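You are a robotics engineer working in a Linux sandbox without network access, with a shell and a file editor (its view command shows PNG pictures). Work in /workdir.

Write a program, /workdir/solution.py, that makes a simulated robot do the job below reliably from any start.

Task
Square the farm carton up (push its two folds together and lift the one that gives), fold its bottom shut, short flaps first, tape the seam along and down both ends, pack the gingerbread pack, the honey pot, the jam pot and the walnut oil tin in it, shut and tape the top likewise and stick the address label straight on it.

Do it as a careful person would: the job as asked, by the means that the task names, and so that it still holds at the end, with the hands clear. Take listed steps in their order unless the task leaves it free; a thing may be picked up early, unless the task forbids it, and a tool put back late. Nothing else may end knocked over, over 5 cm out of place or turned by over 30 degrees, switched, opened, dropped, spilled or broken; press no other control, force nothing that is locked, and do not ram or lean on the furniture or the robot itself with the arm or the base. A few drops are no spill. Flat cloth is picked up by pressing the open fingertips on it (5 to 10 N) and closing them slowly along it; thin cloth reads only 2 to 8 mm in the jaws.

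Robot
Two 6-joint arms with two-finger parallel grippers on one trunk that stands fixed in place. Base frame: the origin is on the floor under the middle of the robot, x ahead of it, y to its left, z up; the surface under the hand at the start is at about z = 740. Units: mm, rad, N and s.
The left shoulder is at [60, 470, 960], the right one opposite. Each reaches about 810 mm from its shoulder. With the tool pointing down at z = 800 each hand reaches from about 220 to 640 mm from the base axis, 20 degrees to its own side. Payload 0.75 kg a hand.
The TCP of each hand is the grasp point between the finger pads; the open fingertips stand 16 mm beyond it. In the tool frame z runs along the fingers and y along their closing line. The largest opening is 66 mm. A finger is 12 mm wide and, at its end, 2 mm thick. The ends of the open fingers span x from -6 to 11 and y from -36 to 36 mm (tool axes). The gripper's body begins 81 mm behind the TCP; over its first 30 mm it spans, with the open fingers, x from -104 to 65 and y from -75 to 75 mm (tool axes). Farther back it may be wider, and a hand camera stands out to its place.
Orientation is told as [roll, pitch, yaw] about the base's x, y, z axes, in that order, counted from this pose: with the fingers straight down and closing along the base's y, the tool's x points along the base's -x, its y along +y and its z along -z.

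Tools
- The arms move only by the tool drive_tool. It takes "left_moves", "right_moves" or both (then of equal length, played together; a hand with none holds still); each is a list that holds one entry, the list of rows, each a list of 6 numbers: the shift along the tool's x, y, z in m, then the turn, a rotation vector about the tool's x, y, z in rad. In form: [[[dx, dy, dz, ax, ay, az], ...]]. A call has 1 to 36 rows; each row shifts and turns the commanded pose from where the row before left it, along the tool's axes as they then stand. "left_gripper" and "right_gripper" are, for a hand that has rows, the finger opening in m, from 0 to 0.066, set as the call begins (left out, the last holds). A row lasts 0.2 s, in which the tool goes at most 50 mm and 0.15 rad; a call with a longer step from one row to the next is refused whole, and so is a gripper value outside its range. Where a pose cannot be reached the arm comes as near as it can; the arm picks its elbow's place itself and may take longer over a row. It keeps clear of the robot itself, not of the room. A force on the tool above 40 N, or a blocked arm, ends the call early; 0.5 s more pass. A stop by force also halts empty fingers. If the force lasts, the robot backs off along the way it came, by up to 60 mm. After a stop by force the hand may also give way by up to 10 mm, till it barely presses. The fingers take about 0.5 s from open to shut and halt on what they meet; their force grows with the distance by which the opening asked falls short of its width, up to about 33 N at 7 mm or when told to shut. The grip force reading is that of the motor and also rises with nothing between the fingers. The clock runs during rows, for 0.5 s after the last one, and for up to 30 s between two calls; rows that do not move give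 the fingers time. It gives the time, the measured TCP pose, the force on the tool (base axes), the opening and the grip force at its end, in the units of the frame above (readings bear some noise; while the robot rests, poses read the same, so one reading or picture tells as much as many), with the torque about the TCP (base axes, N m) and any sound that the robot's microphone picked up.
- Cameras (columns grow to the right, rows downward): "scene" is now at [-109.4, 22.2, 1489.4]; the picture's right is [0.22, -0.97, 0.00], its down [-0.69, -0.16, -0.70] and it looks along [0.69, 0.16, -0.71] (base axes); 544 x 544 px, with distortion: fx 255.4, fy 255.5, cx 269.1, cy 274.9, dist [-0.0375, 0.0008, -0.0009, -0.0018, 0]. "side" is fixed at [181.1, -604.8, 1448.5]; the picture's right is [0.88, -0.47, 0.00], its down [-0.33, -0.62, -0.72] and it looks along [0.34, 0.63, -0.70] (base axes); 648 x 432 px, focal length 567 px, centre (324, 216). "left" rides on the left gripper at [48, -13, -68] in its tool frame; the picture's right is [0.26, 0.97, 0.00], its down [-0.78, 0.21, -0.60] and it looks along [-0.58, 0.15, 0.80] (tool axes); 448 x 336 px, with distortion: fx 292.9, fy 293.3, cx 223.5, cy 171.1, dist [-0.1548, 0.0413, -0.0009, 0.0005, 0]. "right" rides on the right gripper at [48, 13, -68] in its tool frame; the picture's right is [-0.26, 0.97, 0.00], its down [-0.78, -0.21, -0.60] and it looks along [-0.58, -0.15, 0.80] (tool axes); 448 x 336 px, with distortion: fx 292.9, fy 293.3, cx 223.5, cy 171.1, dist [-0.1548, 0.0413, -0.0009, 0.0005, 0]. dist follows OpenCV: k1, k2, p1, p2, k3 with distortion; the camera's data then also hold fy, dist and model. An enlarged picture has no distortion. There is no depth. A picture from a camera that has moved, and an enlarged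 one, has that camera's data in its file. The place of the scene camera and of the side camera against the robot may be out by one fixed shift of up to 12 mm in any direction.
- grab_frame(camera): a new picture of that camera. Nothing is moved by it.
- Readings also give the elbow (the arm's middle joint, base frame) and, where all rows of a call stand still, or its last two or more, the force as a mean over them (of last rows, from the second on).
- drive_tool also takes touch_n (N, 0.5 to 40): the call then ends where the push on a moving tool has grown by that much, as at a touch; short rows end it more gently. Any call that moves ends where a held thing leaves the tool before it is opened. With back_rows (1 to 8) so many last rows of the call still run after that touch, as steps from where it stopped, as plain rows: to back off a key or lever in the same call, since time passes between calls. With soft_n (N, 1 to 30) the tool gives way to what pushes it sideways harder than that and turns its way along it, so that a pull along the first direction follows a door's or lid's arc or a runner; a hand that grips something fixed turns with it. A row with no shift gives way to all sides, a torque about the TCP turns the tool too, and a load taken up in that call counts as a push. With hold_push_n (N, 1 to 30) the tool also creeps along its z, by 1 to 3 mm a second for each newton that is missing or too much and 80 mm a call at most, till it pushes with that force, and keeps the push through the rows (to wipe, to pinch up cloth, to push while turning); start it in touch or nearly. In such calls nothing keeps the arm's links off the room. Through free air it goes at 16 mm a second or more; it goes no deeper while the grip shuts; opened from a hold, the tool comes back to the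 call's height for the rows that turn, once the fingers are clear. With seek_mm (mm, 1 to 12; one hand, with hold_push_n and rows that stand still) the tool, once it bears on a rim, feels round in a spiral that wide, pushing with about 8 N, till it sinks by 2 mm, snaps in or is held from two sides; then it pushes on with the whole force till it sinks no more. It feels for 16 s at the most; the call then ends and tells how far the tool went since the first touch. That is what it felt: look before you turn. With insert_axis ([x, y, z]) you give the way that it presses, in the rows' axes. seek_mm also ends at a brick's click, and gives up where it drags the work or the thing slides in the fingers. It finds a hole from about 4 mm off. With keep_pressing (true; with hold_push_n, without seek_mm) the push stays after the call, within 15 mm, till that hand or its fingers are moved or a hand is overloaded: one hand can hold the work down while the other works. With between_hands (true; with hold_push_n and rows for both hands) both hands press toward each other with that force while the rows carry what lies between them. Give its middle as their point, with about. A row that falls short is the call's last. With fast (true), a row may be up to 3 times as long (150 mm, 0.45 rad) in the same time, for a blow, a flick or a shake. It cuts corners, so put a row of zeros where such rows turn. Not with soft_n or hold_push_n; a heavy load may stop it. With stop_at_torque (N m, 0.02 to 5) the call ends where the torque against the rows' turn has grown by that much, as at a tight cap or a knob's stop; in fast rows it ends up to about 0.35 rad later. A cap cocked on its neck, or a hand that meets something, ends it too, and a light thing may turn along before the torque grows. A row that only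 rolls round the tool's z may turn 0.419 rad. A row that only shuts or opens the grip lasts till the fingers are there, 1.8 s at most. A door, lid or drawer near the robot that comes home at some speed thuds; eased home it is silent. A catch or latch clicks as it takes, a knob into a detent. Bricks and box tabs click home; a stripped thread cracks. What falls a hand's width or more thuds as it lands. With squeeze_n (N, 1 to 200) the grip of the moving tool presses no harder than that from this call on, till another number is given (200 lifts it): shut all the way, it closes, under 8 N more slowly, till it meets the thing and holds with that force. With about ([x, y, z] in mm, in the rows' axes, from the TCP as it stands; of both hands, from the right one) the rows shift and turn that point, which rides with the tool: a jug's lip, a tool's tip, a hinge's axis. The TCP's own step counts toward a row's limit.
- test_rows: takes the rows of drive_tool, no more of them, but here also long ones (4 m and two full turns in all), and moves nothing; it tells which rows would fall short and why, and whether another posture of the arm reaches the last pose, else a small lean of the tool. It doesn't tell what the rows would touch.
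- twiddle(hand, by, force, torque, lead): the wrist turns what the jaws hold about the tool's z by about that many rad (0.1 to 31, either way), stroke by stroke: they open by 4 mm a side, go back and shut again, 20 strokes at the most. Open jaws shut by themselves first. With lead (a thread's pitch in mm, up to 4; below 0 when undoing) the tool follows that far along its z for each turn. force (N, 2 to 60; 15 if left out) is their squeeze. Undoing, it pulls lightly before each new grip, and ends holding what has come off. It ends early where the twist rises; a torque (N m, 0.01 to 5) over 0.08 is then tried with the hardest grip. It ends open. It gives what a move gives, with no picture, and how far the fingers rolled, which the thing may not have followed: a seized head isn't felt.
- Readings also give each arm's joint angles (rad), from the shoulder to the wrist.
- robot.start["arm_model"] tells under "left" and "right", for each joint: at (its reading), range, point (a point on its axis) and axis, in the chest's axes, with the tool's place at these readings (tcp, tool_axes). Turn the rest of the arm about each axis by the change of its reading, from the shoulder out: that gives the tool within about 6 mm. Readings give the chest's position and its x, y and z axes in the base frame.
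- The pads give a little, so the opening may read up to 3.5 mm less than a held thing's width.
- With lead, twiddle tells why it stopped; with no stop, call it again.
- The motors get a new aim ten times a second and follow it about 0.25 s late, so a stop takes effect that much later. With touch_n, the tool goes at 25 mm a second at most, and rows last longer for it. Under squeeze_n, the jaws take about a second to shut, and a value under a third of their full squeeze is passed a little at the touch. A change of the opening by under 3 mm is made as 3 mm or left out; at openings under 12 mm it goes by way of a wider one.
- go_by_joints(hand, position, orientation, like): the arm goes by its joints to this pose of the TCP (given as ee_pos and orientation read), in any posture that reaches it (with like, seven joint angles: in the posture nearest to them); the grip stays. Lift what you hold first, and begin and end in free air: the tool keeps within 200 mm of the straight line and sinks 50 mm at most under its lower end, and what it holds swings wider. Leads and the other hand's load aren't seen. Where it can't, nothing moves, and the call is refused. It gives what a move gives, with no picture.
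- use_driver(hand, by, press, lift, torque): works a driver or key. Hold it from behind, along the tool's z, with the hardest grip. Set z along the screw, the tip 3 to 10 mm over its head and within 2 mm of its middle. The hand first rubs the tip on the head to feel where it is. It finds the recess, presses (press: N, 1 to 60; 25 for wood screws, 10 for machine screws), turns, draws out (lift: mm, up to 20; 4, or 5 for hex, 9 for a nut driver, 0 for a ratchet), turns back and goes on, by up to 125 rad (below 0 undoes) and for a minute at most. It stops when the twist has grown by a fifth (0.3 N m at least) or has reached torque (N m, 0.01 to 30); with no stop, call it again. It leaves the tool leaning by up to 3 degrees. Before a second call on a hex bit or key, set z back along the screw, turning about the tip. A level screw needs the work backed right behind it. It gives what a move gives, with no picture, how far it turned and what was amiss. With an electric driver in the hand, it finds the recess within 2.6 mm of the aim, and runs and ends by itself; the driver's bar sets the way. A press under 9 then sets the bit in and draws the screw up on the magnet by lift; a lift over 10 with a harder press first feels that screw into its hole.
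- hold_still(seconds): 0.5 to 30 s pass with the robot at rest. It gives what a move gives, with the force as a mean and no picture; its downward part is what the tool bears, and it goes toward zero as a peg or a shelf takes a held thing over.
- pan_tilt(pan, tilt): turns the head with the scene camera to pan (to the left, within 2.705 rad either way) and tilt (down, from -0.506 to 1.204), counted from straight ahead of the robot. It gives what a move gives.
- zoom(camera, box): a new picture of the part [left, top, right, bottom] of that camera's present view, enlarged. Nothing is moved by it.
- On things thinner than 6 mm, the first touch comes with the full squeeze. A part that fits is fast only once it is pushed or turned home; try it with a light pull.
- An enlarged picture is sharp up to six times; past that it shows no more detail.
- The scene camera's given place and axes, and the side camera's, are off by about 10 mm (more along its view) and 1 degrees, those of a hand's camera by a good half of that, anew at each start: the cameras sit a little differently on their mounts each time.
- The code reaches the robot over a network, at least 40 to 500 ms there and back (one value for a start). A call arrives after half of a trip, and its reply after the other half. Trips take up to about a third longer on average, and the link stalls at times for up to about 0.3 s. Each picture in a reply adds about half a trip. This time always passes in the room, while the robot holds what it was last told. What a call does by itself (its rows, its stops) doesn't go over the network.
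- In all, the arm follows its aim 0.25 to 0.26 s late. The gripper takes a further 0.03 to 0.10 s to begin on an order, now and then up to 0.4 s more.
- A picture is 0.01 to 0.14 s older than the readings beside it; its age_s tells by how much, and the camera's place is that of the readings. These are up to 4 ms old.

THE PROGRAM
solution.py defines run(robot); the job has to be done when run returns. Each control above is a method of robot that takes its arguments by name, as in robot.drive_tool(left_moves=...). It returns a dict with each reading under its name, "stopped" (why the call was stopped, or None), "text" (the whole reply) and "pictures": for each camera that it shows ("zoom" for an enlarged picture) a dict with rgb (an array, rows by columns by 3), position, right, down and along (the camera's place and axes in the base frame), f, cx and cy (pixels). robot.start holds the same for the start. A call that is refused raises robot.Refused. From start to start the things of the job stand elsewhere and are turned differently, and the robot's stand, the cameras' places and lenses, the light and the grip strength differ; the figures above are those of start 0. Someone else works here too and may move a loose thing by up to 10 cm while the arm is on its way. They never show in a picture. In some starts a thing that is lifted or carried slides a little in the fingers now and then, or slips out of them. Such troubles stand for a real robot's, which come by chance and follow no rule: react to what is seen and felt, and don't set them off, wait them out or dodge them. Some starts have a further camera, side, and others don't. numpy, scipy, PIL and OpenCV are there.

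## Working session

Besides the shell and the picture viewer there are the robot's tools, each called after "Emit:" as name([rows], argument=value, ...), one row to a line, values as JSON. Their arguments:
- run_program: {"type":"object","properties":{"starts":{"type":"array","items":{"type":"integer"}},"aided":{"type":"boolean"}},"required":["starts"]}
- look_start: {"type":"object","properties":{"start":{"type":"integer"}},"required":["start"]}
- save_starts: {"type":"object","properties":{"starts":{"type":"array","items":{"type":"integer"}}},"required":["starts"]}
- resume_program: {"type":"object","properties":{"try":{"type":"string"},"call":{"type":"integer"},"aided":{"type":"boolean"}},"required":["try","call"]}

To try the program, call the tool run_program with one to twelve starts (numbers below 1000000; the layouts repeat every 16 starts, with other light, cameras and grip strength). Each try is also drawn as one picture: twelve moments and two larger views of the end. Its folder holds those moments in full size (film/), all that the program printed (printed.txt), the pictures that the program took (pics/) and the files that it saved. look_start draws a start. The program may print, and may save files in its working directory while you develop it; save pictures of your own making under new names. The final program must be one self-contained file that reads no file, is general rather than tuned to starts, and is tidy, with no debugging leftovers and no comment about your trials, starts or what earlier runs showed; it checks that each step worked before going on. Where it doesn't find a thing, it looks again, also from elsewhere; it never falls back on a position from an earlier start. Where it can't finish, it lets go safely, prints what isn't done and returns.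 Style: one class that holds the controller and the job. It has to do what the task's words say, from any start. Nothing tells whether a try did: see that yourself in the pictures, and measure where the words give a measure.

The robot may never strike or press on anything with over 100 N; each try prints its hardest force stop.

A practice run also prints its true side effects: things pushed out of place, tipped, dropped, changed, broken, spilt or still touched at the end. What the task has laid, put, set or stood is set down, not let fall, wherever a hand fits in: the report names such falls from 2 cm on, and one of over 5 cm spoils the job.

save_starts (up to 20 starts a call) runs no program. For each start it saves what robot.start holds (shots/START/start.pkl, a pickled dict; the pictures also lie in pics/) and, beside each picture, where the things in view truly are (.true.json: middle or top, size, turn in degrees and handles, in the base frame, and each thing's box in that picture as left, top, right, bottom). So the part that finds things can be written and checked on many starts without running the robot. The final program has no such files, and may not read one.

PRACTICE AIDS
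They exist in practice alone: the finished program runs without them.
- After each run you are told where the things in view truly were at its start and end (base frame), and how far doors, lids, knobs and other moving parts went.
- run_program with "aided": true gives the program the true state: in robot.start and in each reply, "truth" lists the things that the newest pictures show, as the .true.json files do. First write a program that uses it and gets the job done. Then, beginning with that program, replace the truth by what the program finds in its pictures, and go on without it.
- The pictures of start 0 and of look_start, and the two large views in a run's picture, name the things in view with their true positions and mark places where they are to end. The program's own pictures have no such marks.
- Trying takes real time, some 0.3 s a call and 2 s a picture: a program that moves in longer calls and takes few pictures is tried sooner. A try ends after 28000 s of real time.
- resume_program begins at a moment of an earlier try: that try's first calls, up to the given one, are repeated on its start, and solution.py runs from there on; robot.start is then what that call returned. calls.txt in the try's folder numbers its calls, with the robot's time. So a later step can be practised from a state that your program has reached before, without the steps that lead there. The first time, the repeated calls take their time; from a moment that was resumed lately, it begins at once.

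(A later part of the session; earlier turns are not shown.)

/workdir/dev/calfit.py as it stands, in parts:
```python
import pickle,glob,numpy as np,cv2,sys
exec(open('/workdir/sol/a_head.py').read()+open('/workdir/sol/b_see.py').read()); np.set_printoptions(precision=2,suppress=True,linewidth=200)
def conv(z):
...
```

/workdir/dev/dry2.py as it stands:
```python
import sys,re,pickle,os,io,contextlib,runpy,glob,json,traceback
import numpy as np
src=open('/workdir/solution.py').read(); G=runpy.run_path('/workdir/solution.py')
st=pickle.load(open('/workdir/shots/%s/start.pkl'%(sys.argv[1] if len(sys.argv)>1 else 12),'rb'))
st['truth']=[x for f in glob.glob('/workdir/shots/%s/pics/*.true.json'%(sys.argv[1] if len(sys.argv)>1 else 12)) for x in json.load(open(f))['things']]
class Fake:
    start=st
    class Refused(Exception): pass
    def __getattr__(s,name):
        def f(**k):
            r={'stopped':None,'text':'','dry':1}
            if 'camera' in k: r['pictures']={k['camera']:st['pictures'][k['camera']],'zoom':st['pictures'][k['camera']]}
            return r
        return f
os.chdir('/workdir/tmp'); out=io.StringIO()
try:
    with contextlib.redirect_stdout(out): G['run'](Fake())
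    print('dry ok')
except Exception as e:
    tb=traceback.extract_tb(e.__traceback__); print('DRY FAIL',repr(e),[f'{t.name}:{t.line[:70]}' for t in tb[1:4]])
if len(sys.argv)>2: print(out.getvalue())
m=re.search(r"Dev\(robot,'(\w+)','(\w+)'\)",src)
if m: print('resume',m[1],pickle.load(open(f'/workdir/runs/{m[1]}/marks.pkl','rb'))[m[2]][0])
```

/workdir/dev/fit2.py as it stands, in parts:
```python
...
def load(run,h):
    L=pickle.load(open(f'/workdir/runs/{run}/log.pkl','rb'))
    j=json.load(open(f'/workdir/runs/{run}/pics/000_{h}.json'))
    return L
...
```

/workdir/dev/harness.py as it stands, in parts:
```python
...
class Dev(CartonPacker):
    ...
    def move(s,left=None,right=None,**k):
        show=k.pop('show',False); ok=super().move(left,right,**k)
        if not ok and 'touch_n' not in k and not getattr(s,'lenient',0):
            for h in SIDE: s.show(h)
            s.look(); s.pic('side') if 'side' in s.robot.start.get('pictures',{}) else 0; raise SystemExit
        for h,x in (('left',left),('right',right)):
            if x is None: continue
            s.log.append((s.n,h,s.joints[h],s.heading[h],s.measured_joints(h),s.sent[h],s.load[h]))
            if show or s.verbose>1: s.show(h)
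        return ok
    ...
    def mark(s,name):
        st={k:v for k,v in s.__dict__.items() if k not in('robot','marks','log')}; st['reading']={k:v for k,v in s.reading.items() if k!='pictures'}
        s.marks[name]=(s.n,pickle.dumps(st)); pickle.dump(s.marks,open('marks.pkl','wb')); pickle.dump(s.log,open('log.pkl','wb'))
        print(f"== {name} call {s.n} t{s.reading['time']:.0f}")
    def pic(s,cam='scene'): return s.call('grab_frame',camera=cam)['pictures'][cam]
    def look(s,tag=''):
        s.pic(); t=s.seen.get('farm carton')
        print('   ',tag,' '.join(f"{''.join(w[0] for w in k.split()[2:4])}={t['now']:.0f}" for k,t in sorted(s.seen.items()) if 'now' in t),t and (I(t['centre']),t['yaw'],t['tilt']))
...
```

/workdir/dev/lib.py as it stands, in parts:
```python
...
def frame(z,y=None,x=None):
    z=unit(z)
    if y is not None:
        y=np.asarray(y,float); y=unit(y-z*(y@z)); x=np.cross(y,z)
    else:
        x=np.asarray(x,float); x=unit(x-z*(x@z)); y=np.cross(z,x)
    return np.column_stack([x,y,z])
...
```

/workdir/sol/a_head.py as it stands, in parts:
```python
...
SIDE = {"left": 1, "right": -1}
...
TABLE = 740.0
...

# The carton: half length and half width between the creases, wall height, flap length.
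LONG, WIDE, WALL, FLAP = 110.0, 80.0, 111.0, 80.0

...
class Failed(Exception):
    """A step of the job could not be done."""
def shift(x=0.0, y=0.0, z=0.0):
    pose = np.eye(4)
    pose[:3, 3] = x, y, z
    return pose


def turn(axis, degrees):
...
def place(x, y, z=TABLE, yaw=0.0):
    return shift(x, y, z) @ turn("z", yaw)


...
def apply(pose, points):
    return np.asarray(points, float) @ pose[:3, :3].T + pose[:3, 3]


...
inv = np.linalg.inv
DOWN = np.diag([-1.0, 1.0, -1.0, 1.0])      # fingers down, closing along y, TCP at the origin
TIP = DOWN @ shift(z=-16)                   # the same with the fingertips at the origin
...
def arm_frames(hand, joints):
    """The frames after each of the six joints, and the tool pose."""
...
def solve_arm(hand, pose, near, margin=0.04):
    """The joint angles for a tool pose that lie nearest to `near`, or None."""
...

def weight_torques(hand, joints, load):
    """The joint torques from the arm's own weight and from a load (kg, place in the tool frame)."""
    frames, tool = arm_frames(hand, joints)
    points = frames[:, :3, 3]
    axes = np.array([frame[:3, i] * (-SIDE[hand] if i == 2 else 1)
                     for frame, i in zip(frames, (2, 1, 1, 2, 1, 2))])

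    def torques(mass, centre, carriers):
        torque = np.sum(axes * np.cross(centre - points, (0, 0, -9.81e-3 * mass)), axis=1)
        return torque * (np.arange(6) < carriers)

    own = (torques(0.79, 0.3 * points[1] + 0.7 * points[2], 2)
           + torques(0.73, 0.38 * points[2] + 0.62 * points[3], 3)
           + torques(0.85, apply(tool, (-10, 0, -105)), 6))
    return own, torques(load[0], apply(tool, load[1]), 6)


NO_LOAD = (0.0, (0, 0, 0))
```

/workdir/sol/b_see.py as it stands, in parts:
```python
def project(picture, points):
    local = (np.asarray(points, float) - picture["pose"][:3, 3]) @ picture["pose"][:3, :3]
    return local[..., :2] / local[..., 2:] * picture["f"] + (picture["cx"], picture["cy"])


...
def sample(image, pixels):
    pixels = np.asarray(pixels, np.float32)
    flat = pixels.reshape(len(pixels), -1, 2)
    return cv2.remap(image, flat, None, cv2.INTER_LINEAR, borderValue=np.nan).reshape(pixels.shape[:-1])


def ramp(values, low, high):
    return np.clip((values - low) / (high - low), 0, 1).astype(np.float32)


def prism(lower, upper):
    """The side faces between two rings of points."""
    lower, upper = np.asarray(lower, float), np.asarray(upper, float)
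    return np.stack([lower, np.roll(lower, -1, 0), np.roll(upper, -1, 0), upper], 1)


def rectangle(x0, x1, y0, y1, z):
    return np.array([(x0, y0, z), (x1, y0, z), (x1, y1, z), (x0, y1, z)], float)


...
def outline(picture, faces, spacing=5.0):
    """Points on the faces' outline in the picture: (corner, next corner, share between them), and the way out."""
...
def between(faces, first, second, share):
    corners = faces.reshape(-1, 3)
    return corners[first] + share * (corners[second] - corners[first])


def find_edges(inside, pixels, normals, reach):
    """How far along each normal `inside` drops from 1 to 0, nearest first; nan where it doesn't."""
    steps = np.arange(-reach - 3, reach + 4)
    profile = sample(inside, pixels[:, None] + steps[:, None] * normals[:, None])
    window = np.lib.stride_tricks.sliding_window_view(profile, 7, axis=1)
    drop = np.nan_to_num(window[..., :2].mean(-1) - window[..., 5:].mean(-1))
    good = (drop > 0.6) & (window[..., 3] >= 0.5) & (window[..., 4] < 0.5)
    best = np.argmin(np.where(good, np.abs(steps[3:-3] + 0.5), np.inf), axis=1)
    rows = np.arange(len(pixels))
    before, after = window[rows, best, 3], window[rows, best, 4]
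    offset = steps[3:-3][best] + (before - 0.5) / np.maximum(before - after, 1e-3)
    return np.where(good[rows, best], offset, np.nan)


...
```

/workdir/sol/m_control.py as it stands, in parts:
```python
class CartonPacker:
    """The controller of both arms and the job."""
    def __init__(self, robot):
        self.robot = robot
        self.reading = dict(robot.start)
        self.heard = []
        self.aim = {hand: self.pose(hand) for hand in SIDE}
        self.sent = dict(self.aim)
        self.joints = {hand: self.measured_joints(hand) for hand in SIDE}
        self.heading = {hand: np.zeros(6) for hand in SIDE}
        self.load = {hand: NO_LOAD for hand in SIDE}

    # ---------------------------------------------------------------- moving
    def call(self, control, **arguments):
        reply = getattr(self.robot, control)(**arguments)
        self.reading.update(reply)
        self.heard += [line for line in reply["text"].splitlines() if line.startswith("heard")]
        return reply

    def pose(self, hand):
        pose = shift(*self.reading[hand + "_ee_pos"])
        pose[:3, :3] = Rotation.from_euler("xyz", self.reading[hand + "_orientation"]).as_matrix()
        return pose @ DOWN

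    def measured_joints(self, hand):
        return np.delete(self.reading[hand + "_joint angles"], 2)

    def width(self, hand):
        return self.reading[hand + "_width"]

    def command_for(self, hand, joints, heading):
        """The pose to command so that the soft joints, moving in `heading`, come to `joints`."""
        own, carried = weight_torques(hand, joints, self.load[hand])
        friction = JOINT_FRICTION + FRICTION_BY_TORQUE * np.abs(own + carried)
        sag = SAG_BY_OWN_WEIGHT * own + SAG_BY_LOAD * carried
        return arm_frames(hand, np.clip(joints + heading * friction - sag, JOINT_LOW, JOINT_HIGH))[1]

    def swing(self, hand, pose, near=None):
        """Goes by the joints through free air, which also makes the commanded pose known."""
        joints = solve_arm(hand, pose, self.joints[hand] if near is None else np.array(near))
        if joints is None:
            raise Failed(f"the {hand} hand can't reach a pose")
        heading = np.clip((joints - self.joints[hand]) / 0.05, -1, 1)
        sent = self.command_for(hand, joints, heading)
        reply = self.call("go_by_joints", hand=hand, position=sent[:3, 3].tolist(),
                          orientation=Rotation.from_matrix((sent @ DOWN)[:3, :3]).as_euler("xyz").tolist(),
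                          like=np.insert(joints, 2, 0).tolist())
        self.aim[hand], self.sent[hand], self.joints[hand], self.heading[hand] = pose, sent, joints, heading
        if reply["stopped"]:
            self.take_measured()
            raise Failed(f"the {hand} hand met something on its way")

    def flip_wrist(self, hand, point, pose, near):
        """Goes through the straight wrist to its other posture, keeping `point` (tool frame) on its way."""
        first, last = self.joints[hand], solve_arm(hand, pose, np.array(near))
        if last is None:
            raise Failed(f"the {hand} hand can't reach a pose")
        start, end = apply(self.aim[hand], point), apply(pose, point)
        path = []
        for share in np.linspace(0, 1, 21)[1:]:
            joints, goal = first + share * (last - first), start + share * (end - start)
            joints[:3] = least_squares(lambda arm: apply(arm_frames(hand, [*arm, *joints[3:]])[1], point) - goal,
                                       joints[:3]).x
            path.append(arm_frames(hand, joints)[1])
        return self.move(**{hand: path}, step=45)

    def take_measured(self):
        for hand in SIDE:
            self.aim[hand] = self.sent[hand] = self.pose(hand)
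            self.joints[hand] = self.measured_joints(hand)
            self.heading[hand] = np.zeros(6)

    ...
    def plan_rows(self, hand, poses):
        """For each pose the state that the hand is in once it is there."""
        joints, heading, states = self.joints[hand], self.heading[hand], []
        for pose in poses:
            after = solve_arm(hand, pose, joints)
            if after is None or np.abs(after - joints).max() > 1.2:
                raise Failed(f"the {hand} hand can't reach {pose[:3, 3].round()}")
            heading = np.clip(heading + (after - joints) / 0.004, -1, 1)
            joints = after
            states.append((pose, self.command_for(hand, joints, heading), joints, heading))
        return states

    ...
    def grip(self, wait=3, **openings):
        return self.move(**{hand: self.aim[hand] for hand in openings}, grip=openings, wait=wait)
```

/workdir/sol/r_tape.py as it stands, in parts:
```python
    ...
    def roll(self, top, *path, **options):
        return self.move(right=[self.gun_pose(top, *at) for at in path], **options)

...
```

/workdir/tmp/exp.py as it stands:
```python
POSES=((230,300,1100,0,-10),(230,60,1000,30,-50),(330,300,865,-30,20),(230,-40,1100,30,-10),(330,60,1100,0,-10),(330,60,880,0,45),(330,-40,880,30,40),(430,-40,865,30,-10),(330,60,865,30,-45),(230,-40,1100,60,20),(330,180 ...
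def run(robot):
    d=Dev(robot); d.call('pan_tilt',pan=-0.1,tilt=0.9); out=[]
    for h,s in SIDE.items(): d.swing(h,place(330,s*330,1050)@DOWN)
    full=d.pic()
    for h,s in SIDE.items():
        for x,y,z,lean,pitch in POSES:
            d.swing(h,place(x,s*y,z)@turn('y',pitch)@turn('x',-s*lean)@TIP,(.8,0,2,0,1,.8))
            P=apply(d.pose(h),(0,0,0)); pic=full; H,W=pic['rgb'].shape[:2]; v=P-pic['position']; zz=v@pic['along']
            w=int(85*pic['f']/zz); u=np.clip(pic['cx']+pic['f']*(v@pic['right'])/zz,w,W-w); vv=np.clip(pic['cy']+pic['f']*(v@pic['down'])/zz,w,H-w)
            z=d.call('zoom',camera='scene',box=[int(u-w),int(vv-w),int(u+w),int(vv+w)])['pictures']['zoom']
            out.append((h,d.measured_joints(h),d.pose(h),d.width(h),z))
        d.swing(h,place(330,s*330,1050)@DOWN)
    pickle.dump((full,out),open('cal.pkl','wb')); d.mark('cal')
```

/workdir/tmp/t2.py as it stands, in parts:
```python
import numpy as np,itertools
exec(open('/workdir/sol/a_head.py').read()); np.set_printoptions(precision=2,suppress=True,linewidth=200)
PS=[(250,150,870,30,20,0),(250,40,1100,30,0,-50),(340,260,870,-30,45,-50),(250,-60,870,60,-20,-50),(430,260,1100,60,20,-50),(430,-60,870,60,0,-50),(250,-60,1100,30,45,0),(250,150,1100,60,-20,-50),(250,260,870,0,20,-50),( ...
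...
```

View /workdir/tmp/m.png

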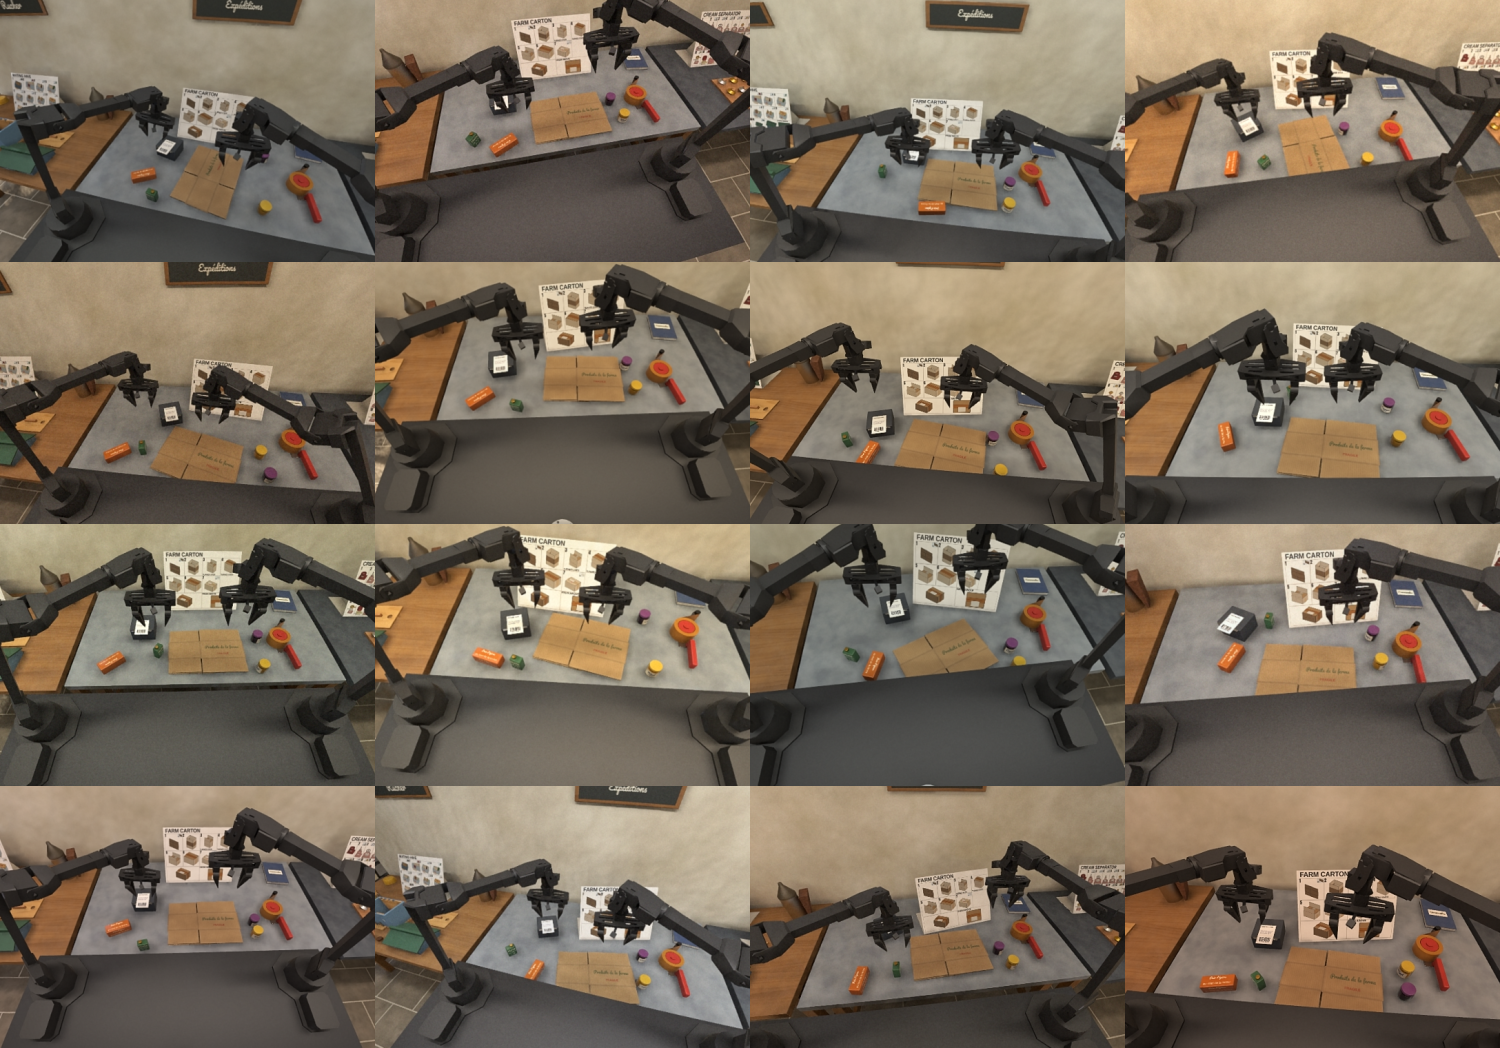

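```bash
cd /workdir && python3 - <<'E'
import re
p='sol/b_see.py'; s=open(p).read()
i=s.index('def find_edges')
s=s[:i]+'''def find_edges(image, pixels, normals, reach):
    """How far along each normal the image drops by a clear step, which is 1 or more; nan where it doesn't."""
    steps = np.arange(-reach - 3, reach + 4)
    profile = sample(image, pixels[:, None] + steps[:, None] * normals[:, None])
    drop = profile[:, :-4] + profile[:, 1:-3] / 2 - profile[:, 3:-1] / 2 - profile[:, 4:]
    before, at, after = drop[:, :-2] / 1.5, drop[:, 1:-1] / 1.5, drop[:, 2:] / 1.5
    good = (at > 1) & (at >= before) & (at > after)
    best = np.argmax(np.where(good, np.minimum(at, 2) - np.abs(steps[3:-3]) / reach, -np.inf), axis=1)
    before, at, after, good = (values[np.arange(len(best)), best] for values in (before, at, after, good))
    return np.where(good, steps[3:-3][best] + (after - before) / np.maximum(2 * (2 * at - before - after), 1e-6), np.nan)


def best_shift(image, pixels, normals, reach):
    """The shift in the picture that lays an outline best on the image's steps, and the share that then fits."""
    padded = np.pad(image, reach + 8, constant_values=np.nan)
    size = 2 * reach + 1
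    score = np.zeros((size, size), np.float32)
    for pixel, normal in zip(np.clip(pixels, 0, np.array(image.shape[::-1]) - 1), normals):
        (u, v), (s, t) = (np.round(pixel + way * normal).astype(int) + 8 for way in (-2.5, 2.5))
        score += np.nan_to_num(np.clip(padded[v:v + size, u:u + size] - padded[t:t + size, s:s + size], -1, 1))
    _, best, _, where = cv2.minMaxLoc(score)
    return np.array(where, float) - reach, best / max(1, len(pixels))


def finger_ends(width):
    """The last 30 mm of both fingers, in the tool frame."""
    return np.concatenate([prism(rectangle(-1.4, 8.9, s * width / 2, s * (width / 2 + 1.2), 16),
                                 rectangle(-12.3, 14.5, s * (width / 2 + 3.1), s * (width / 2 + 15), -14))
                           for s in (1, -1)])


def darkness(picture):
    return -np.minimum(picture["rgb"].max(2), 1.0) / 0.14
'''
s=s.replace('''def ramp(values, low, high):
    return np.clip((values - low) / (high - low), 0, 1).astype(np.float32)


''','')
open(p,'w').write(s)

p='sol/a_head.py'; s=open(p).read()
s=s.replace('''
# The carton:''','''
# How far the readings may be off: for each arm its six joints (degrees) and its foot (mm), then the
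# scene camera's place (mm) and aim (degrees). The waist is off together with the forearm's roll.
ERROR_SPREAD = np.diag([0.25, 0.4, 0.4, 4, 1.2, 0.8, 3.5, 3.5, 1] * 2 + [9, 9, 12, 0.8, 0.8, 0.8])
ERROR_SPREAD[[0, 9], [3, 12]] = -1.28
ARM_ERRORS = {"left": slice(0, 9), "right": slice(9, 18)}

# Poses (x, y, z, lean, pitch, yaw) in which a hand shows its fingertips to the scene camera.
SHOWING = ((250, 150, 870, 30, 20, 0), (430, -60, 870, 60, 0, -50), (250, 150, 870, 60, -20, -50),
           (250, 150, 1100, 60, -20, -50), (250, -60, 870, 60, -20, -50), (250, 40, 1100, 30, 0, -50),
           (250, 260, 870, 0, 20, -50), (430, 260, 1100, 60, 20, -50), (250, -60, 1100, 30, 45, 0),
           (340, 260, 870, -30, 45, -50))
USUAL_POSTURE = (0.8, 0, 2, 0, 1, 0.8)

# The carton:''',1)
s=s.replace('''def weight_torques(''','''def true_tool(errors, hand, joints):
    """The tool pose at these joint readings."""
    errors = errors[ARM_ERRORS[hand]]
    return shift(*errors[6:]) @ arm_frames(hand, joints + np.radians(errors[:6]))[1]


def true_view(errors, picture):
    """A picture of the scene camera with the pose that it was truly taken from."""
    pose = shift(*(picture["position"] + errors[18:21]))
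    axes = Rotation.from_matrix(np.column_stack([picture["right"], picture["down"], picture["along"]]))
    pose[:3, :3] = (Rotation.from_rotvec(np.radians(errors[21:])) * axes).as_matrix()
    return dict(picture, pose=pose)


def weight_torques(''',1)
open(p,'w').write(s)

p='sol/m_control.py'; s=open(p).read()
s=s.replace('''        self.aim = {hand: self.pose(hand) for hand in SIDE}
        self.sent = dict(self.aim)
        self.joints = {hand: self.measured_joints(hand) for hand in SIDE}
        self.heading = {hand: np.zeros(6) for hand in SIDE}
        self.load = {hand: NO_LOAD for hand in SIDE}
''','''        self.errors = np.zeros(len(ERROR_SPREAD))
        self.grey = np.ones(3, np.float32)
        self.load = {hand: NO_LOAD for hand in SIDE}
        self.aim, self.sent, self.joints, self.heading = {}, {}, {}, {}
        self.take_measured()
''')
s=s.replace('''        pose = shift(*self.reading[hand + "_ee_pos"])
        pose[:3, :3] = Rotation.from_euler("xyz", self.reading[hand + "_orientation"]).as_matrix()
        return pose @ DOWN
''','''        return true_tool(self.errors, hand, self.measured_joints(hand))
''')
s=s.replace('''    def command_for(self, hand, joints, heading):
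        """The pose to command so that the soft joints, moving in `heading`, come to `joints`."""
        own, carried = weight_torques(hand, joints, self.load[hand])
''','''    def solve(self, hand, pose, near=None):
        """The joint readings at which the tool truly has this pose, or None."""
        offsets, foot = np.split(self.errors[ARM_ERRORS[hand]], [6])
        near = self.joints[hand] if near is None else np.array(near)
        joints = solve_arm(hand, shift(*-foot) @ pose, near + np.radians(offsets))
        return None if joints is None else joints - np.radians(offsets)

    def command_for(self, hand, joints, heading):
        """The pose to command so that the soft joints, moving in `heading`, come to `joints`."""
        own, carried = weight_torques(hand, joints, self.load[hand])
''')
s=s.replace("joints = solve_arm(hand, pose, self.joints[hand] if near is None else np.array(near))","joints = self.solve(hand, pose, near)")
s=s.replace("solve_arm(hand, pose, np.array(near))","self.solve(hand, pose, near)")
s=s.replace('''            joints[:3] = least_squares(lambda arm: apply(arm_frames(hand, [*arm, *joints[3:]])[1], point) - goal,
                                       joints[:3]).x
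            path.append(arm_frames(hand, joints)[1])''','''            joints[:3] = least_squares(
                lambda arm: apply(true_tool(self.errors, hand, np.r_[arm, joints[3:]]), point) - goal, joints[:3]).x
            path.append(true_tool(self.errors, hand, joints))''')
s=s.replace('''            self.aim[hand] = self.sent[hand] = self.pose(hand)
            self.joints[hand] = self.measured_joints(hand)
            self.heading[hand] = np.zeros(6)''','''            self.joints[hand], self.heading[hand] = self.measured_joints(hand), np.zeros(6)
            self.aim[hand], self.sent[hand] = self.pose(hand), arm_frames(hand, self.joints[hand])[1]''')
s=s.replace("after = solve_arm(hand, pose, joints)","after = self.solve(hand, pose, joints)")
open(p,'w').write(s)
E
cat > sol/n_calibrate.py <<'E'

    # ---------------------------------------------------------------- seeing

    def look(self, centre, radius):
        """An enlarged picture of the scene camera round a point, its colours relative to the table's grey."""
        view = true_view(self.errors, self.scene)
        size = view["rgb"].shape[1::-1]
        half = min(int(radius * view["f"] / apply(inv(view["pose"]), centre)[2]), min(size) // 2)
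        u, v = np.clip(project(view, centre), half, np.subtract(size, half)).astype(int).tolist()
        picture = self.call("zoom", camera="scene", box=[u - half, v - half, u + half, v + half])["pictures"]["zoom"]
        colours = cv2.GaussianBlur(picture["rgb"].astype(np.float32), (0, 0), 0.7) / self.grey
        return true_view(self.errors, dict(picture, rgb=colours))

    def park(self, *hands):
        for hand in hands:
            self.swing(hand, place(330, SIDE[hand] * 470, 1130) @ DOWN, USUAL_POSTURE)

    def aim_head(self):
        """Turns the head to the table, where it stays, and takes the table's commonest colour as its grey."""
        self.call("pan_tilt", pan=-0.05, tilt=0.9)
        self.park(*SIDE)
        self.scene = self.call("grab_frame", camera="scene")["pictures"]["scene"]
        picture = self.look((420, 0, TABLE), 500)
        grid = [(x, y, TABLE) for x in range(260, 640, 8) for y in range(-480, 481, 8)]
        u, v = np.clip(project(picture, grid), 0, np.subtract(picture["rgb"].shape[1::-1], 1)).astype(int).T
        colours = np.log(picture["rgb"][v, u] + 1)
        tints = colours - colours.mean(1, keepdims=True)
        alike = [np.linalg.norm(tints - tint, axis=1) < 0.05 for tint in tints[::23]]
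        self.grey = np.exp(np.median(colours[max(alike, key=np.sum)], axis=0))

    def match_fingers(self, hand, joints, width, picture, reach):
        """Points on the outline of the fingers (tool frame), the way out and where they are seen; or None."""
        picture, tool, faces = true_view(self.errors, picture), true_tool(self.errors, hand, joints), finger_ends(width)
        *where, normals = outline(picture, apply(tool, faces), 3)
        points = between(faces, *where)
        points, normals = points[points[:, 2] > -12], normals[points[:, 2] > -12]
        pixels, image = project(picture, apply(tool, points)), darkness(picture)
        moved, fit = best_shift(image, pixels, normals, reach)
        edges = find_edges(image, pixels + moved, normals, 4)
        seen = np.isfinite(edges)
        if fit < 0.7 or seen.mean() < 0.6:
            return None
        return points[seen], normals[seen], (pixels + moved + edges[:, None] * normals)[seen]

    def fit_errors(self, views, reach):
        """Fits the errors of the arms and the camera to pictures of the fingers; gives the hands of those that fit."""
        found = [(view, self.match_fingers(*view, reach)) for view in views]
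        found = [(*view, *match) for view, match in found if match]

        def misfits(errors):
            return [np.sum((project(true_view(errors, picture), apply(true_tool(errors, hand, joints), points)) - seen)
                           * normals, axis=1) for hand, joints, _, picture, points, normals, seen in found]

        def residuals(scaled):
            parts = misfits(ERROR_SPREAD @ scaled)
            return np.concatenate([part / np.sqrt(len(part) / 6) for part in parts] + [scaled / 2])

        start = np.linalg.solve(ERROR_SPREAD, self.errors)
        self.errors = ERROR_SPREAD @ least_squares(residuals, start, loss="soft_l1", f_scale=0.7, max_nfev=25).x
        return [view[0] for view, part in zip(found, misfits(self.errors)) if np.median(np.abs(part)) < 2]

    def calibrate(self):
        """Finds how far the arms and the camera are from where they are read, by looking at the fingertips."""
        self.grip(left=66, right=66)
        views = []
        for _ in range(2):
            for hand, side in SIDE.items():
                for x, y, z, lean, pitch, yaw in SHOWING:
                    self.swing(hand, place(x, side * y, z) @ turn("y", pitch) @ turn("x", -side * lean)
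                               @ turn("z", -side * yaw) @ TIP, USUAL_POSTURE)
                    picture = self.look(self.pose(hand)[:3, 3], 105)
                    views.append((hand, self.measured_joints(hand), self.width(hand), picture))
                self.park(hand)
            for reach in (130, 25, 6):
                fitting = self.fit_errors(views, reach)
            self.park(*SIDE)
            if all(fitting.count(hand) >= 6 for hand in SIDE):
                return
        raise Failed("the fingertips can't be made out")
E
dev/b 5 <<'E'
def run(robot):
    d=Dev(robot); d.aim_head(); print('grey',d.grey)
    fe=d.fit_errors
    def fit(views,reach):
        if d.dry: return ['left','right']*6
        r=fe(views,reach); print(reach,r.count('left'),r.count('right'),end='; ')
        if reach==6: pickle.dump((d.grey,d.errors,[(*v[:3],dict(v[3],rgb=v[3]['rgb'].astype(np.float16))) for v in views]),open('cal.pkl','wb'))
        return r
    d.fit_errors=fit; d.calibrate(); del d.fit_errors
    print('\n',d.errors[:9],'\n',d.errors[9:18],'\n',d.errors[18:])
    p=d.look_((420,0,TABLE),560)
    d.mark('cal')
E
```

```text
DRY FAIL TypeError('Dev.look() takes from 1 to 2 positional arguments but 3 were given') ["run:d=Dev(robot); d.aim_head(); print('grey',d.grey)", 'aim_head:picture = self.look((420, 0, TABLE), 500)']
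```

```bash
cd /workdir && sed -i -e 's/def look(s,tag/def peek(s,tag/' -e 's/s\.look()/s.peek()/g' dev/harness.py && sed -i 's/d.look_(/d.look(/' tmp/exp.py && dev/b 5 < <(cat tmp/exp.py)
```

```text
DRY FAIL KeyError('run') []
```

```bash
cd /workdir && cat > dev/b <<'E'
#!/bin/bash
# build solution.py = sol parts + harness + experiment from stdin (or -r: the last one), then dry-run
if [ "$2" != "-r" ]; then cat > /workdir/tmp/exp.py; fi
cat /workdir/sol/[a-y]_*.py /workdir/dev/harness.py /workdir/tmp/exp.py > /workdir/solution.py; python3 /workdir/dev/dry2.py $1
E
dev/b 5 <<'E'
def run(robot):
    d=Dev(robot); d.aim_head(); print('grey',d.grey)
    fe=d.fit_errors
    def fit(views,reach):
        if d.dry: return ['left','right']*6
        r=fe(views,reach); print(reach,r.count('left'),r.count('right'),end='; ')
        if reach==6: pickle.dump((d.grey,d.errors,[(*v[:3],dict(v[3],rgb=v[3]['rgb'].astype(np.float16))) for v in views]),open('cal.pkl','wb'))
        return r
    d.fit_errors=fit; d.calibrate(); del d.fit_errors
    print('\n',d.errors[:9],'\n',d.errors[9:18],'\n',d.errors[18:])
    P=[d.look((420,0,TABLE),560)]+[d.look((400,y,TABLE),240) for y in (-420,-50,280)]
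    pickle.dump(([dict(p,rgb=p['rgb'].astype(np.float16)) for p in P],d.truth),open('over.pkl','wb'))
    d.mark('cal')
E
```

```text
dry ok
```

Emit:
run_program(starts=[5,9,15], aided=true)

```text
start 5: the program ran to its end; ended at 70 s after 54 calls; force stops 0; side effects: none; picture: runs/080_start5/film.png
truly, at the start (base frame, mm): farm carton middle [435.0, -48.0, 742.0], turned -94.0 degrees; gingerbread pack middle [317.0, 349.0, 761.0], turned 128.0 degrees; farm carton inside top [385.0, -45.0, 823.0], turned -94.0 degrees; honey pot middle [341.0, -358.0, 769.0], turned 92.0 degrees; jam pot middle [490.0, -348.0, 769.0], turned -120.0 degrees; walnut oil tin middle [268.0, 179.0, 774.0], turned 74.0 degrees; address label middle [469.0, 261.0, 815.0], turned -82.0 degrees; farm carton left bottom flap middle [344.0, -12.0, 748.0], turned to 0.0 degrees (shut 90.0, open 0.0); farm carton front bottom flap middle [338.0, -42.0, 742.0], turned to 0.0 degrees (shut 90.0, open 0.0); farm carton back bottom flap middle [328.0, -201.0, 751.0], turned to 0.0 degrees (shut 90.0, open 0.0); farm carton left wall middle [436.0, -18.0, 748.0], turned to 2.0 degrees (shut 90.0, open 0.0); farm carton back wall middle [424.0, -208.0, 751.0], turned to 178.0 degrees (shut 90.0, open 0.0); label feeder middle [502.0, 265.0, 777.0], turned -82.0 degrees; farm carton left top flap middle [529.0, -24.0, 748.0], turned to 0.0 degrees (shut 90.0, open 0.0); farm carton back top flap middle [521.0, -214.0, 751.0], turned to 0.0 degrees (shut 90.0, open 0.0); farm carton front top flap middle [531.0, -54.0, 742.0], turned to 0.0 degrees (shut 90.0, open 0.0)
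truly, at the end (base frame, mm): farm carton middle [435.0, -48.0, 742.0], turned -94.0 degrees; gingerbread pack middle [317.0, 349.0, 761.0], turned 128.0 degrees; farm carton inside top [385.0, -45.0, 823.0], turned -94.0 degrees; honey pot middle [341.0, -358.0, 769.0], turned 92.0 degrees; jam pot middle [490.0, -348.0, 769.0], turned -120.0 degrees; walnut oil tin middle [268.0, 179.0, 774.0], turned 74.0 degrees; address label middle [469.0, 261.0, 815.0], turned -82.0 degrees; red tape gun middle [401.0, -519.0, 769.0], turned 9.0 degrees; label feeder middle [502.0, 265.0, 777.0], turned -82.0 degrees
truly, parts that move: farm carton left bottom flap turns from 90 (shut) to 0 (open) degrees: 0 at the start, 0 to 0 on the way, 0 at the end; farm carton front bottom flap turns from 90 (shut) to 0 (open) degrees: 0 at the start, 0 to 0 on the way, 0 at the end; farm carton back bottom flap turns from 90 (shut) to 0 (open) degrees: 0 at the start, 0 to 0 on the way, 0 at the end; farm carton left wall turns from 90 (shut) to 0 (open) degrees: 2 at the start, 2 to 2 on the way, 2 at the end; farm carton back wall turns from 90 (shut) to 0 (open) degrees: 178 at the start, 178 to 178 on the way, 178 at the end; farm carton left top flap turns from 90 (shut) to 0 (open) degrees: 0 at the start, 0 to 0 on the way, 0 at the end; farm carton back top flap turns from 90 (shut) to 0 (open) degrees: 0 at the start, 0 to 0 on the way, 0 at the end; farm carton front top flap turns from 90 (shut) to 0 (open) degrees: 0 at the start, 0 to 0 on the way, 0 at the end
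grey [138.52 131.26 118.48]
130 5 2; 25 10 7; 6 10 10; 
 [-1.02 -0.03  0.39  3.41 -1.58 -1.12 -0.92 -0.44  5.35] 
 [ 1.95 -0.08 -0.32 -5.8  -0.19 -1.   -0.37  0.75 -3.24] 
 [ 11.35  -2.03 -12.39   0.64   0.33  -0.55]
== cal call 54 t68

start 9: the program ran to its end; ended at 60 s after 54 calls; force stops 0; side effects: none; picture: runs/080_start9/film.png
truly, at the start (base frame, mm): farm carton middle [438.0, 39.0, 742.0], turned -104.0 degrees; gingerbread pack middle [307.0, 352.0, 761.0], turned -106.0 degrees; farm carton inside top [390.0, 50.0, 823.0], turned -104.0 degrees; honey pot middle [291.0, -316.0, 769.0], turned -117.0 degrees; jam pot middle [568.0, -313.0, 769.0], turned -39.0 degrees; walnut oil tin middle [287.0, 227.0, 774.0], turned 71.0 degrees; address label middle [447.0, 257.0, 815.0], turned -76.0 degrees; farm carton back bottom flap middle [307.0, -94.0, 751.0], turned to 0.0 degrees (shut 90.0, open 0.0); farm carton back wall middle [400.0, -117.0, 751.0], turned to 178.0 degrees (shut 90.0, open 0.0); label feeder middle [479.0, 265.0, 777.0], turned -76.0 degrees; farm carton left bottom flap middle [356.0, 90.0, 748.0], turned to 0.0 degrees (shut 90.0, open 0.0); farm carton front bottom flap middle [345.0, 62.0, 742.0], turned to 0.0 degrees (shut 90.0, open 0.0); farm carton back top flap middle [494.0, -140.0, 751.0], turned to 0.0 degrees (shut 90.0, open 0.0); farm carton left wall middle [446.0, 68.0, 748.0], turned to 2.0 degrees (shut 90.0, open 0.0); farm carton front top flap middle [532.0, 16.0, 742.0], turned to 0.0 degrees (shut 90.0, open 0.0); farm carton left top flap middle [535.0, 46.0, 748.0], turned to 0.0 degrees (shut 90.0, open 0.0)
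truly, at the end (base frame, mm): farm carton middle [438.0, 39.0, 742.0], turned -104.0 degrees; gingerbread pack middle [307.0, 352.0, 761.0], turned -106.0 degrees; farm carton inside top [390.0, 50.0, 823.0], turned -104.0 degrees; honey pot middle [291.0, -316.0, 769.0], turned -117.0 degrees; jam pot middle [568.0, -313.0, 769.0], turned -39.0 degrees; walnut oil tin middle [287.0, 227.0, 774.0], turned 71.0 degrees; address label middle [447.0, 257.0, 815.0], turned -76.0 degrees; red tape gun middle [465.0, -490.0, 769.0], turned -10.0 degrees; label feeder middle [479.0, 265.0, 777.0], turned -76.0 degrees
truly, parts that move: farm carton back bottom flap turns from 90 (shut) to 0 (open) degrees: 0 at the start, 0 to 0 on the way, 0 at the end; farm carton back wall turns from 90 (shut) to 0 (open) degrees: 178 at the start, 178 to 178 on the way, 178 at the end; farm carton left bottom flap turns from 90 (shut) to 0 (open) degrees: 0 at the start, 0 to 0 on the way, 0 at the end; farm carton front bottom flap turns from 90 (shut) to 0 (open) degrees: 0 at the start, 0 to 0 on the way, 0 at the end; farm carton back top flap turns from 90 (shut) to 0 (open) degrees: 0 at the start, 0 to 0 on the way, 0 at the end; farm carton left wall turns from 90 (shut) to 0 (open) degrees: 2 at the start, 2 to 2 on the way, 2 at the end; farm carton front top flap turns from 90 (shut) to 0 (open) degrees: 0 at the start, 0 to 0 on the way, 0 at the end; farm carton left top flap turns from 90 (shut) to 0 (open) degrees: 0 at the start, 0 to 0 on the way, 0 at the end
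grey [162.02 156.94 139.87]
130 7 9; 25 9 10; 6 9 10; 
 [-0.86 -0.01 -0.1   2.67  1.2   3.38  1.95  2.01  2.62] 
 [-1.2  -0.65  0.35  4.19 -0.64 -3.29 -0.97 -4.22 -2.58] 
 [-6.38 12.41 -0.65  0.62 -0.85  0.1 ]
== cal call 54 t59

start 15: the program ran to its end; ended at 58 s after 54 calls; force stops 0; side effects: none; picture: runs/080_start15/film.png
truly, at the start (base frame, mm): farm carton middle [333.0, 18.0, 742.0], turned -95.0 degrees; gingerbread pack middle [268.0, 350.0, 761.0], turned -80.0 degrees; farm carton inside top [283.0, 22.0, 823.0], turned -95.0 degrees; honey pot middle [379.0, -346.0, 769.0], turned -155.0 degrees; jam pot middle [284.0, -328.0, 769.0], turned 17.0 degrees; walnut oil tin middle [287.0, 206.0, 774.0], turned -134.0 degrees; address label middle [475.0, 212.0, 815.0], turned -90.0 degrees; label feeder middle [508.0, 212.0, 777.0], turned -90.0 degrees; farm carton left wall middle [336.0, 48.0, 748.0], turned to 2.0 degrees (shut 90.0, open 0.0); farm carton left top flap middle [428.0, 40.0, 748.0], turned to 0.0 degrees (shut 90.0, open 0.0); farm carton back bottom flap middle [223.0, -133.0, 751.0], turned to 0.0 degrees (shut 90.0, open 0.0); farm carton back wall middle [319.0, -141.0, 751.0], turned to 178.0 degrees (shut 90.0, open 0.0); farm carton left bottom flap middle [243.0, 56.0, 748.0], turned to 0.0 degrees (shut 90.0, open 0.0); farm carton front top flap middle [429.0, 9.0, 742.0], turned to 0.0 degrees (shut 90.0, open 0.0); farm carton front bottom flap middle [237.0, 27.0, 742.0], turned to 0.0 degrees (shut 90.0, open 0.0); farm carton back top flap middle [415.0, -150.0, 751.0], turned to 0.0 degrees (shut 90.0, open 0.0)
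truly, at the end (base frame, mm): farm carton middle [333.0, 18.0, 742.0], turned -95.0 degrees; gingerbread pack middle [268.0, 350.0, 761.0], turned -80.0 degrees; farm carton inside top [283.0, 22.0, 823.0], turned -95.0 degrees; honey pot middle [379.0, -346.0, 769.0], turned -155.0 degrees; jam pot middle [284.0, -328.0, 769.0], turned 17.0 degrees; walnut oil tin middle [287.0, 206.0, 774.0], turned -134.0 degrees; address label middle [475.0, 212.0, 815.0], turned -90.0 degrees; red tape gun middle [459.0, -469.0, 769.0], turned -4.0 degrees
truly, parts that move: farm carton left wall turns from 90 (shut) to 0 (open) degrees: 2 at the start, 2 to 2 on the way, 2 at the end; farm carton left top flap turns from 90 (shut) to 0 (open) degrees: 0 at the start, 0 to 0 on the way, 0 at the end; farm carton back bottom flap turns from 90 (shut) to 0 (open) degrees: 0 at the start, 0 to 0 on the way, 0 at the end; farm carton back wall turns from 90 (shut) to 0 (open) degrees: 178 at the start, 178 to 178 on the way, 178 at the end; farm carton left bottom flap turns from 90 (shut) to 0 (open) degrees: 0 at the start, 0 to 0 on the way, 0 at the end; farm carton front top flap turns from 90 (shut) to 0 (open) degrees: 0 at the start, 0 to 0 on the way, 0 at the end; farm carton front bottom flap turns from 90 (shut) to 0 (open) degrees: 0 at the start, 0 to 0 on the way, 0 at the end; farm carton back top flap turns from 90 (shut) to 0 (open) degrees: 0 at the start, 0 to 0 on the way, 0 at the end
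grey [128.28 113.29 102.6 ]
130 2 2; 25 9 10; 6 9 10; 
 [ 0.03 -0.15 -0.01 -0.13  0.79 -1.45  1.46  2.27 -1.15] 
 [-0.96 -0.11 -0.01  3.3  -0.67  5.29 -3.73 -0.75  1.4 ] 
 [ 18.27 -11.96 -29.8   -0.75   0.45   0.63]
== cal call 54 t58
```

```bash
cd /workdir && cat > dev/env.py <<'E'
import pickle,glob,numpy as np,cv2,sys,time,json
exec(''.join(open(f).read() for f in sorted(glob.glob('/workdir/sol/[a-y]_*.py')))); np.set_printoptions(precision=2,suppress=True,linewidth=200)
def f32(p): return dict(p,rgb=p['rgb'].astype(np.float32))
def img(p): return np.clip(p['rgb']*130,0,255).astype(np.uint8).copy()
def draw(im,p,faces,c=(0,255,255)):
    for f in project(p,faces): cv2.polylines(im,[np.round(f*16).astype(np.int32)],True,c,1,cv2.LINE_AA,4)
    return im
def sheet(T,cols=4,w=375,name='m'):
    T=[cv2.resize(t,(w,w*t.shape[0]//t.shape[1]),interpolation=cv2.INTER_AREA) for t in T]; T+=[T[0]*0]*(-len(T)%cols)
    cv2.imwrite(f'/workdir/tmp/{name}.png',np.vstack([np.hstack(T[i:i+cols]) for i in range(0,len(T),cols)])[...,::-1])
def blank():
    c=CartonPacker.__new__(CartonPacker); c.errors=np.zeros(24); return c
def I(v): return '('+','.join(str(int(round(x))) for x in np.ravel(v))+')'
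E
cat > tmp/t3.py <<'E'
exec(open('/workdir/dev/env.py').read())
def check(s,err):
    D=pickle.load(open(f'runs/078_start{s}/cal.pkl','rb'))
    for h in SIDE:
        R=[d for d in D if d[0]==h]; T=[true_tool(err,h,d[1]) for d in R]; C=np.array([d[4]['centre'] for d in R])
        r=least_squares(lambda p:np.ravel([apply(t,p[:3])+p[3:]-c for t,c in zip(T,C)]),np.zeros(6))
        print('   ',h,'inhand',r.x[:3],'shift',r.x[3:],'rms',r.fun.reshape(-1,3).std(0))
if __name__=='__main__':
  for s in (5,9,15):
    grey,err,views=pickle.load(open(f'runs/080_start{s}/cal.pkl','rb')); views=[(*v[:3],f32(v[3])) for v in views]
    c=blank(); c.errors=err; print(s); check(s,err)
    print('    misfit',*[f"{np.median(np.abs(e)):.1f}" for e in [np.sum((project(true_view(err,v[3]),apply(true_tool(err,v[0],v[1]),m[0]))-m[2])*m[1],1) for v in views for m in [c.match_fingers(*v,6)] if m]])
    st=pickle.load(open(f'shots/{s}/start.pkl','rb')); print('    chest',st['chest position'],np.ravel(st['chest axes']).round(4).tolist())
    c.errors=np.zeros(24); 
    print('    first',*[I((m[2]-project(true_view(c.errors,v[3]),apply(true_tool(c.errors,v[0],v[1]),m[0]))).mean(0))+I((m[2]-project(true_view(err,v[3]),apply(true_tool(err,v[0],v[1]),m[0]))).mean(0)) if m else '-' for v in views for m in [c.match_fingers(*v,130)]])
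E
python3 tmp/t3.py
```

```text
5
    left inhand [ 5.34 -0.   21.26] shift [-2.71  2.15 -2.9 ] rms [0.4  0.74 1.14]
    right inhand [ 1.36  0.04 13.87] shift [-1.4   2.39 -0.65] rms [0.61 0.51 1.27]
    misfit 1.2 0.2 0.6 0.3 1.1 1.2 1.9 0.8 0.7 0.7 1.2 0.6 0.5 0.3 0.8 0.5 0.7 0.4 0.5 0.3
    chest [0.2, 0.0, 960.2] [1.0, 0.0, 0.0, 0.0, 1.0, 0.0, 0.0, 0.0, 1.0]
    first (4,-18)(2,5) (-14,-55)(1,3) - - - (4,-23)(1,2) (2,5)(-3,4) - (12,-35)(4,8) - - - - (18,16)(13,-1) - - - - (-20,38)(-5,7) -
9
    left inhand [-3.11  0.14 19.97] shift [ 1.52  0.4  -1.53] rms [0.32 0.37 0.7 ]
    right inhand [-1.02 -0.26 16.97] shift [1.61 0.04 0.32] rms [0.61 0.6  1.08]
    misfit 0.5 0.4 0.3 0.6 0.3 0.4 0.4 0.4 0.3 1.2 0.5 0.9 0.3 1.2 0.9 0.6 1.0 0.7 0.3
    chest [0.1, 0.1, 960.0] [1.0, 0.0, 0.0, 0.0, 1.0, 0.0, 0.0, 0.0, 1.0]
    first (53,3)(0,6) (35,-18)(-7,0) - - (34,-18)(3,3) (27,-2)(-7,-3) (46,4)(-6,-4) (30,-9)(-5,0) (27,-16)(1,1) - (48,-13)(0,1) (78,-28)(3,1) (74,-25)(3,2) (59,-17)(1,1) (75,-31)(2,0) (52,1)(0,1) (43,10)(1,0) (60,-23)(1,3) (56,-19)(-1,2) -
15
    left inhand [ 0.97  0.1  19.85] shift [ 1.36 -2.23  0.06] rms [0.57 0.52 1.11]
    right inhand [-2.1  -0.16 18.29] shift [ 1.25 -1.86 -0.94] rms [1.3  1.2  2.62]
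    misfit 0.4 0.7 0.2 0.7 0.3 0.4 0.2 0.4 0.3 1.5 0.5 0.3 0.2 0.9 0.3 0.7 0.4 0.3 0.1
    chest [-0.0, 0.1, 960.0] [1.0, 0.0, 0.0, 0.0, 1.0, 0.0, 0.0, 0.0, 1.0]
    first (-69,-12)(6,5) - - - (-44,-12)(2,0) - - - - - - - - - - (-34,-35)(-1,6) - (16,-70)(-6,5) - -
```

```bash
cd /workdir && cat > tmp/t4.py <<'E'
exec(open('/workdir/tmp/t3.py').read().split('if __name__')[0])
for s in (5,9,15):
    grey,err,views=pickle.load(open(f'runs/080_start{s}/cal.pkl','rb')); views=[(*v[:3],f32(v[3])) for v in views]
    c=blank(); c.errors=err
    M=[(*v,*m,sum(weight_torques(v[0],v[1],NO_LOAD))) for v in views for m in [c.match_fingers(*v,6)] if m]
    def res(y,mode):
        e=ERROR_SPREAD@y[:24]; z=y[24:]; out=[]
        for h,q,w,pic,P,n,seen,g in M:
            o=h=='right'; dq=np.zeros(6); P2=P; pic=true_view(e,pic); B=np.eye(4)
            if 'g' in mode: dq+=np.radians(z[0:6])*g*[0,.1,.1,1,1,0]
            if 'b' in mode: dq+=np.radians(z[6:12])*np.tanh(g/0.03)*0.3
            if 't' in mode: P2=P+z[12+3*o:15+3*o]
            if 'f' in mode: pic=dict(pic,f=pic['f']*(1+z[18]/200),cx=pic['cx']+(pic['cx']-272)*0,cy=pic['cy'])
            if 'r' in mode: B=shift(60,470*SIDE[h],960)@turn('x',z[19+2*o]*.4)@turn('y',z[20+2*o]*.4)@shift(-60,-470*SIDE[h],-960)
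            r=np.sum((project(pic,apply(B@true_tool(e,h,q+dq),P2))-seen)*n,1); out.append(r/np.sqrt(len(r)/6))
        return np.concatenate(out+[y/2])
    for mode in ('','g','b','t','r','gbtr'):
        r=least_squares(res,np.r_[np.linalg.solve(ERROR_SPREAD,err),np.zeros(23)],args=(mode,),loss='soft_l1',f_scale=.7,max_nfev=15); e=ERROR_SPREAD@r.x[:24]; z=r.x[24:]
        print(s,mode.ljust(4),round(r.cost,1),'z',e[[8,17]],*[f"{k}{z[i:j]}" for k,i,j in (('g',0,6),('b',6,12),('t',12,18),('r',19,23)) if k in mode and len(mode)==1])
E
time python3 tmp/t4.py
```

```text
5      72.2 z [ 5.45 -3.27]
5 g    66.8 z [ 5.44 -3.34] g[ 0.    0.2  -0.57 -0.32 -0.07  0.  ]
5 b    69.0 z [ 5.33 -3.2 ] b[-0.   -0.09  0.03  0.01  0.12 -1.48]
5 t    64.2 z [ 5.96 -3.4 ] t[-0.52  0.15  0.34 -0.53  0.5   0.13]
5 r    66.2 z [ 0.22 -0.14] r[-0.22  0.39 -1.27 -0.77]
5 gbtr 40.9 z [ 0.25 -0.19]
9      42.4 z [ 2.63 -2.58]
9 g    35.5 z [ 2.62 -2.58] g[ 0.    0.48 -0.26 -0.33  0.34  0.  ]
9 b    40.9 z [ 2.44 -2.39] b[ 0.   -0.49  0.19 -0.24  0.1   0.56]
9 t    36.4 z [ 2.19 -2.15] t[-0.23 -0.4  -0.2  -0.56 -0.62 -0.21]
9 r    37.6 z [ 0.13 -0.13] r[-1.18  0.66  0.31 -0.14]
9 gbtr 26.6 z [ 0.06 -0.06]
15      32.0 z [-1.15  1.4 ]
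15 g    30.8 z [-1.18  1.44] g[ 0.    0.08 -0.29 -0.16 -0.    0.  ]
15 b    31.5 z [-1.14  1.39] b[ 0.   -0.23 -0.03 -0.07  0.09 -0.41]
15 t    23.6 z [-1.76  2.3 ] t[ 0.03 -0.59  0.02 -0.63 -0.89  0.09]
15 r    30.7 z [0.01 0.09] r[ 0.22 -0.58 -0.04  0.05]
15 gbtr 20.2 z [-0.01  0.11]
real	0m31.893s
user	0m36.186s
sys	0m0.323s
```

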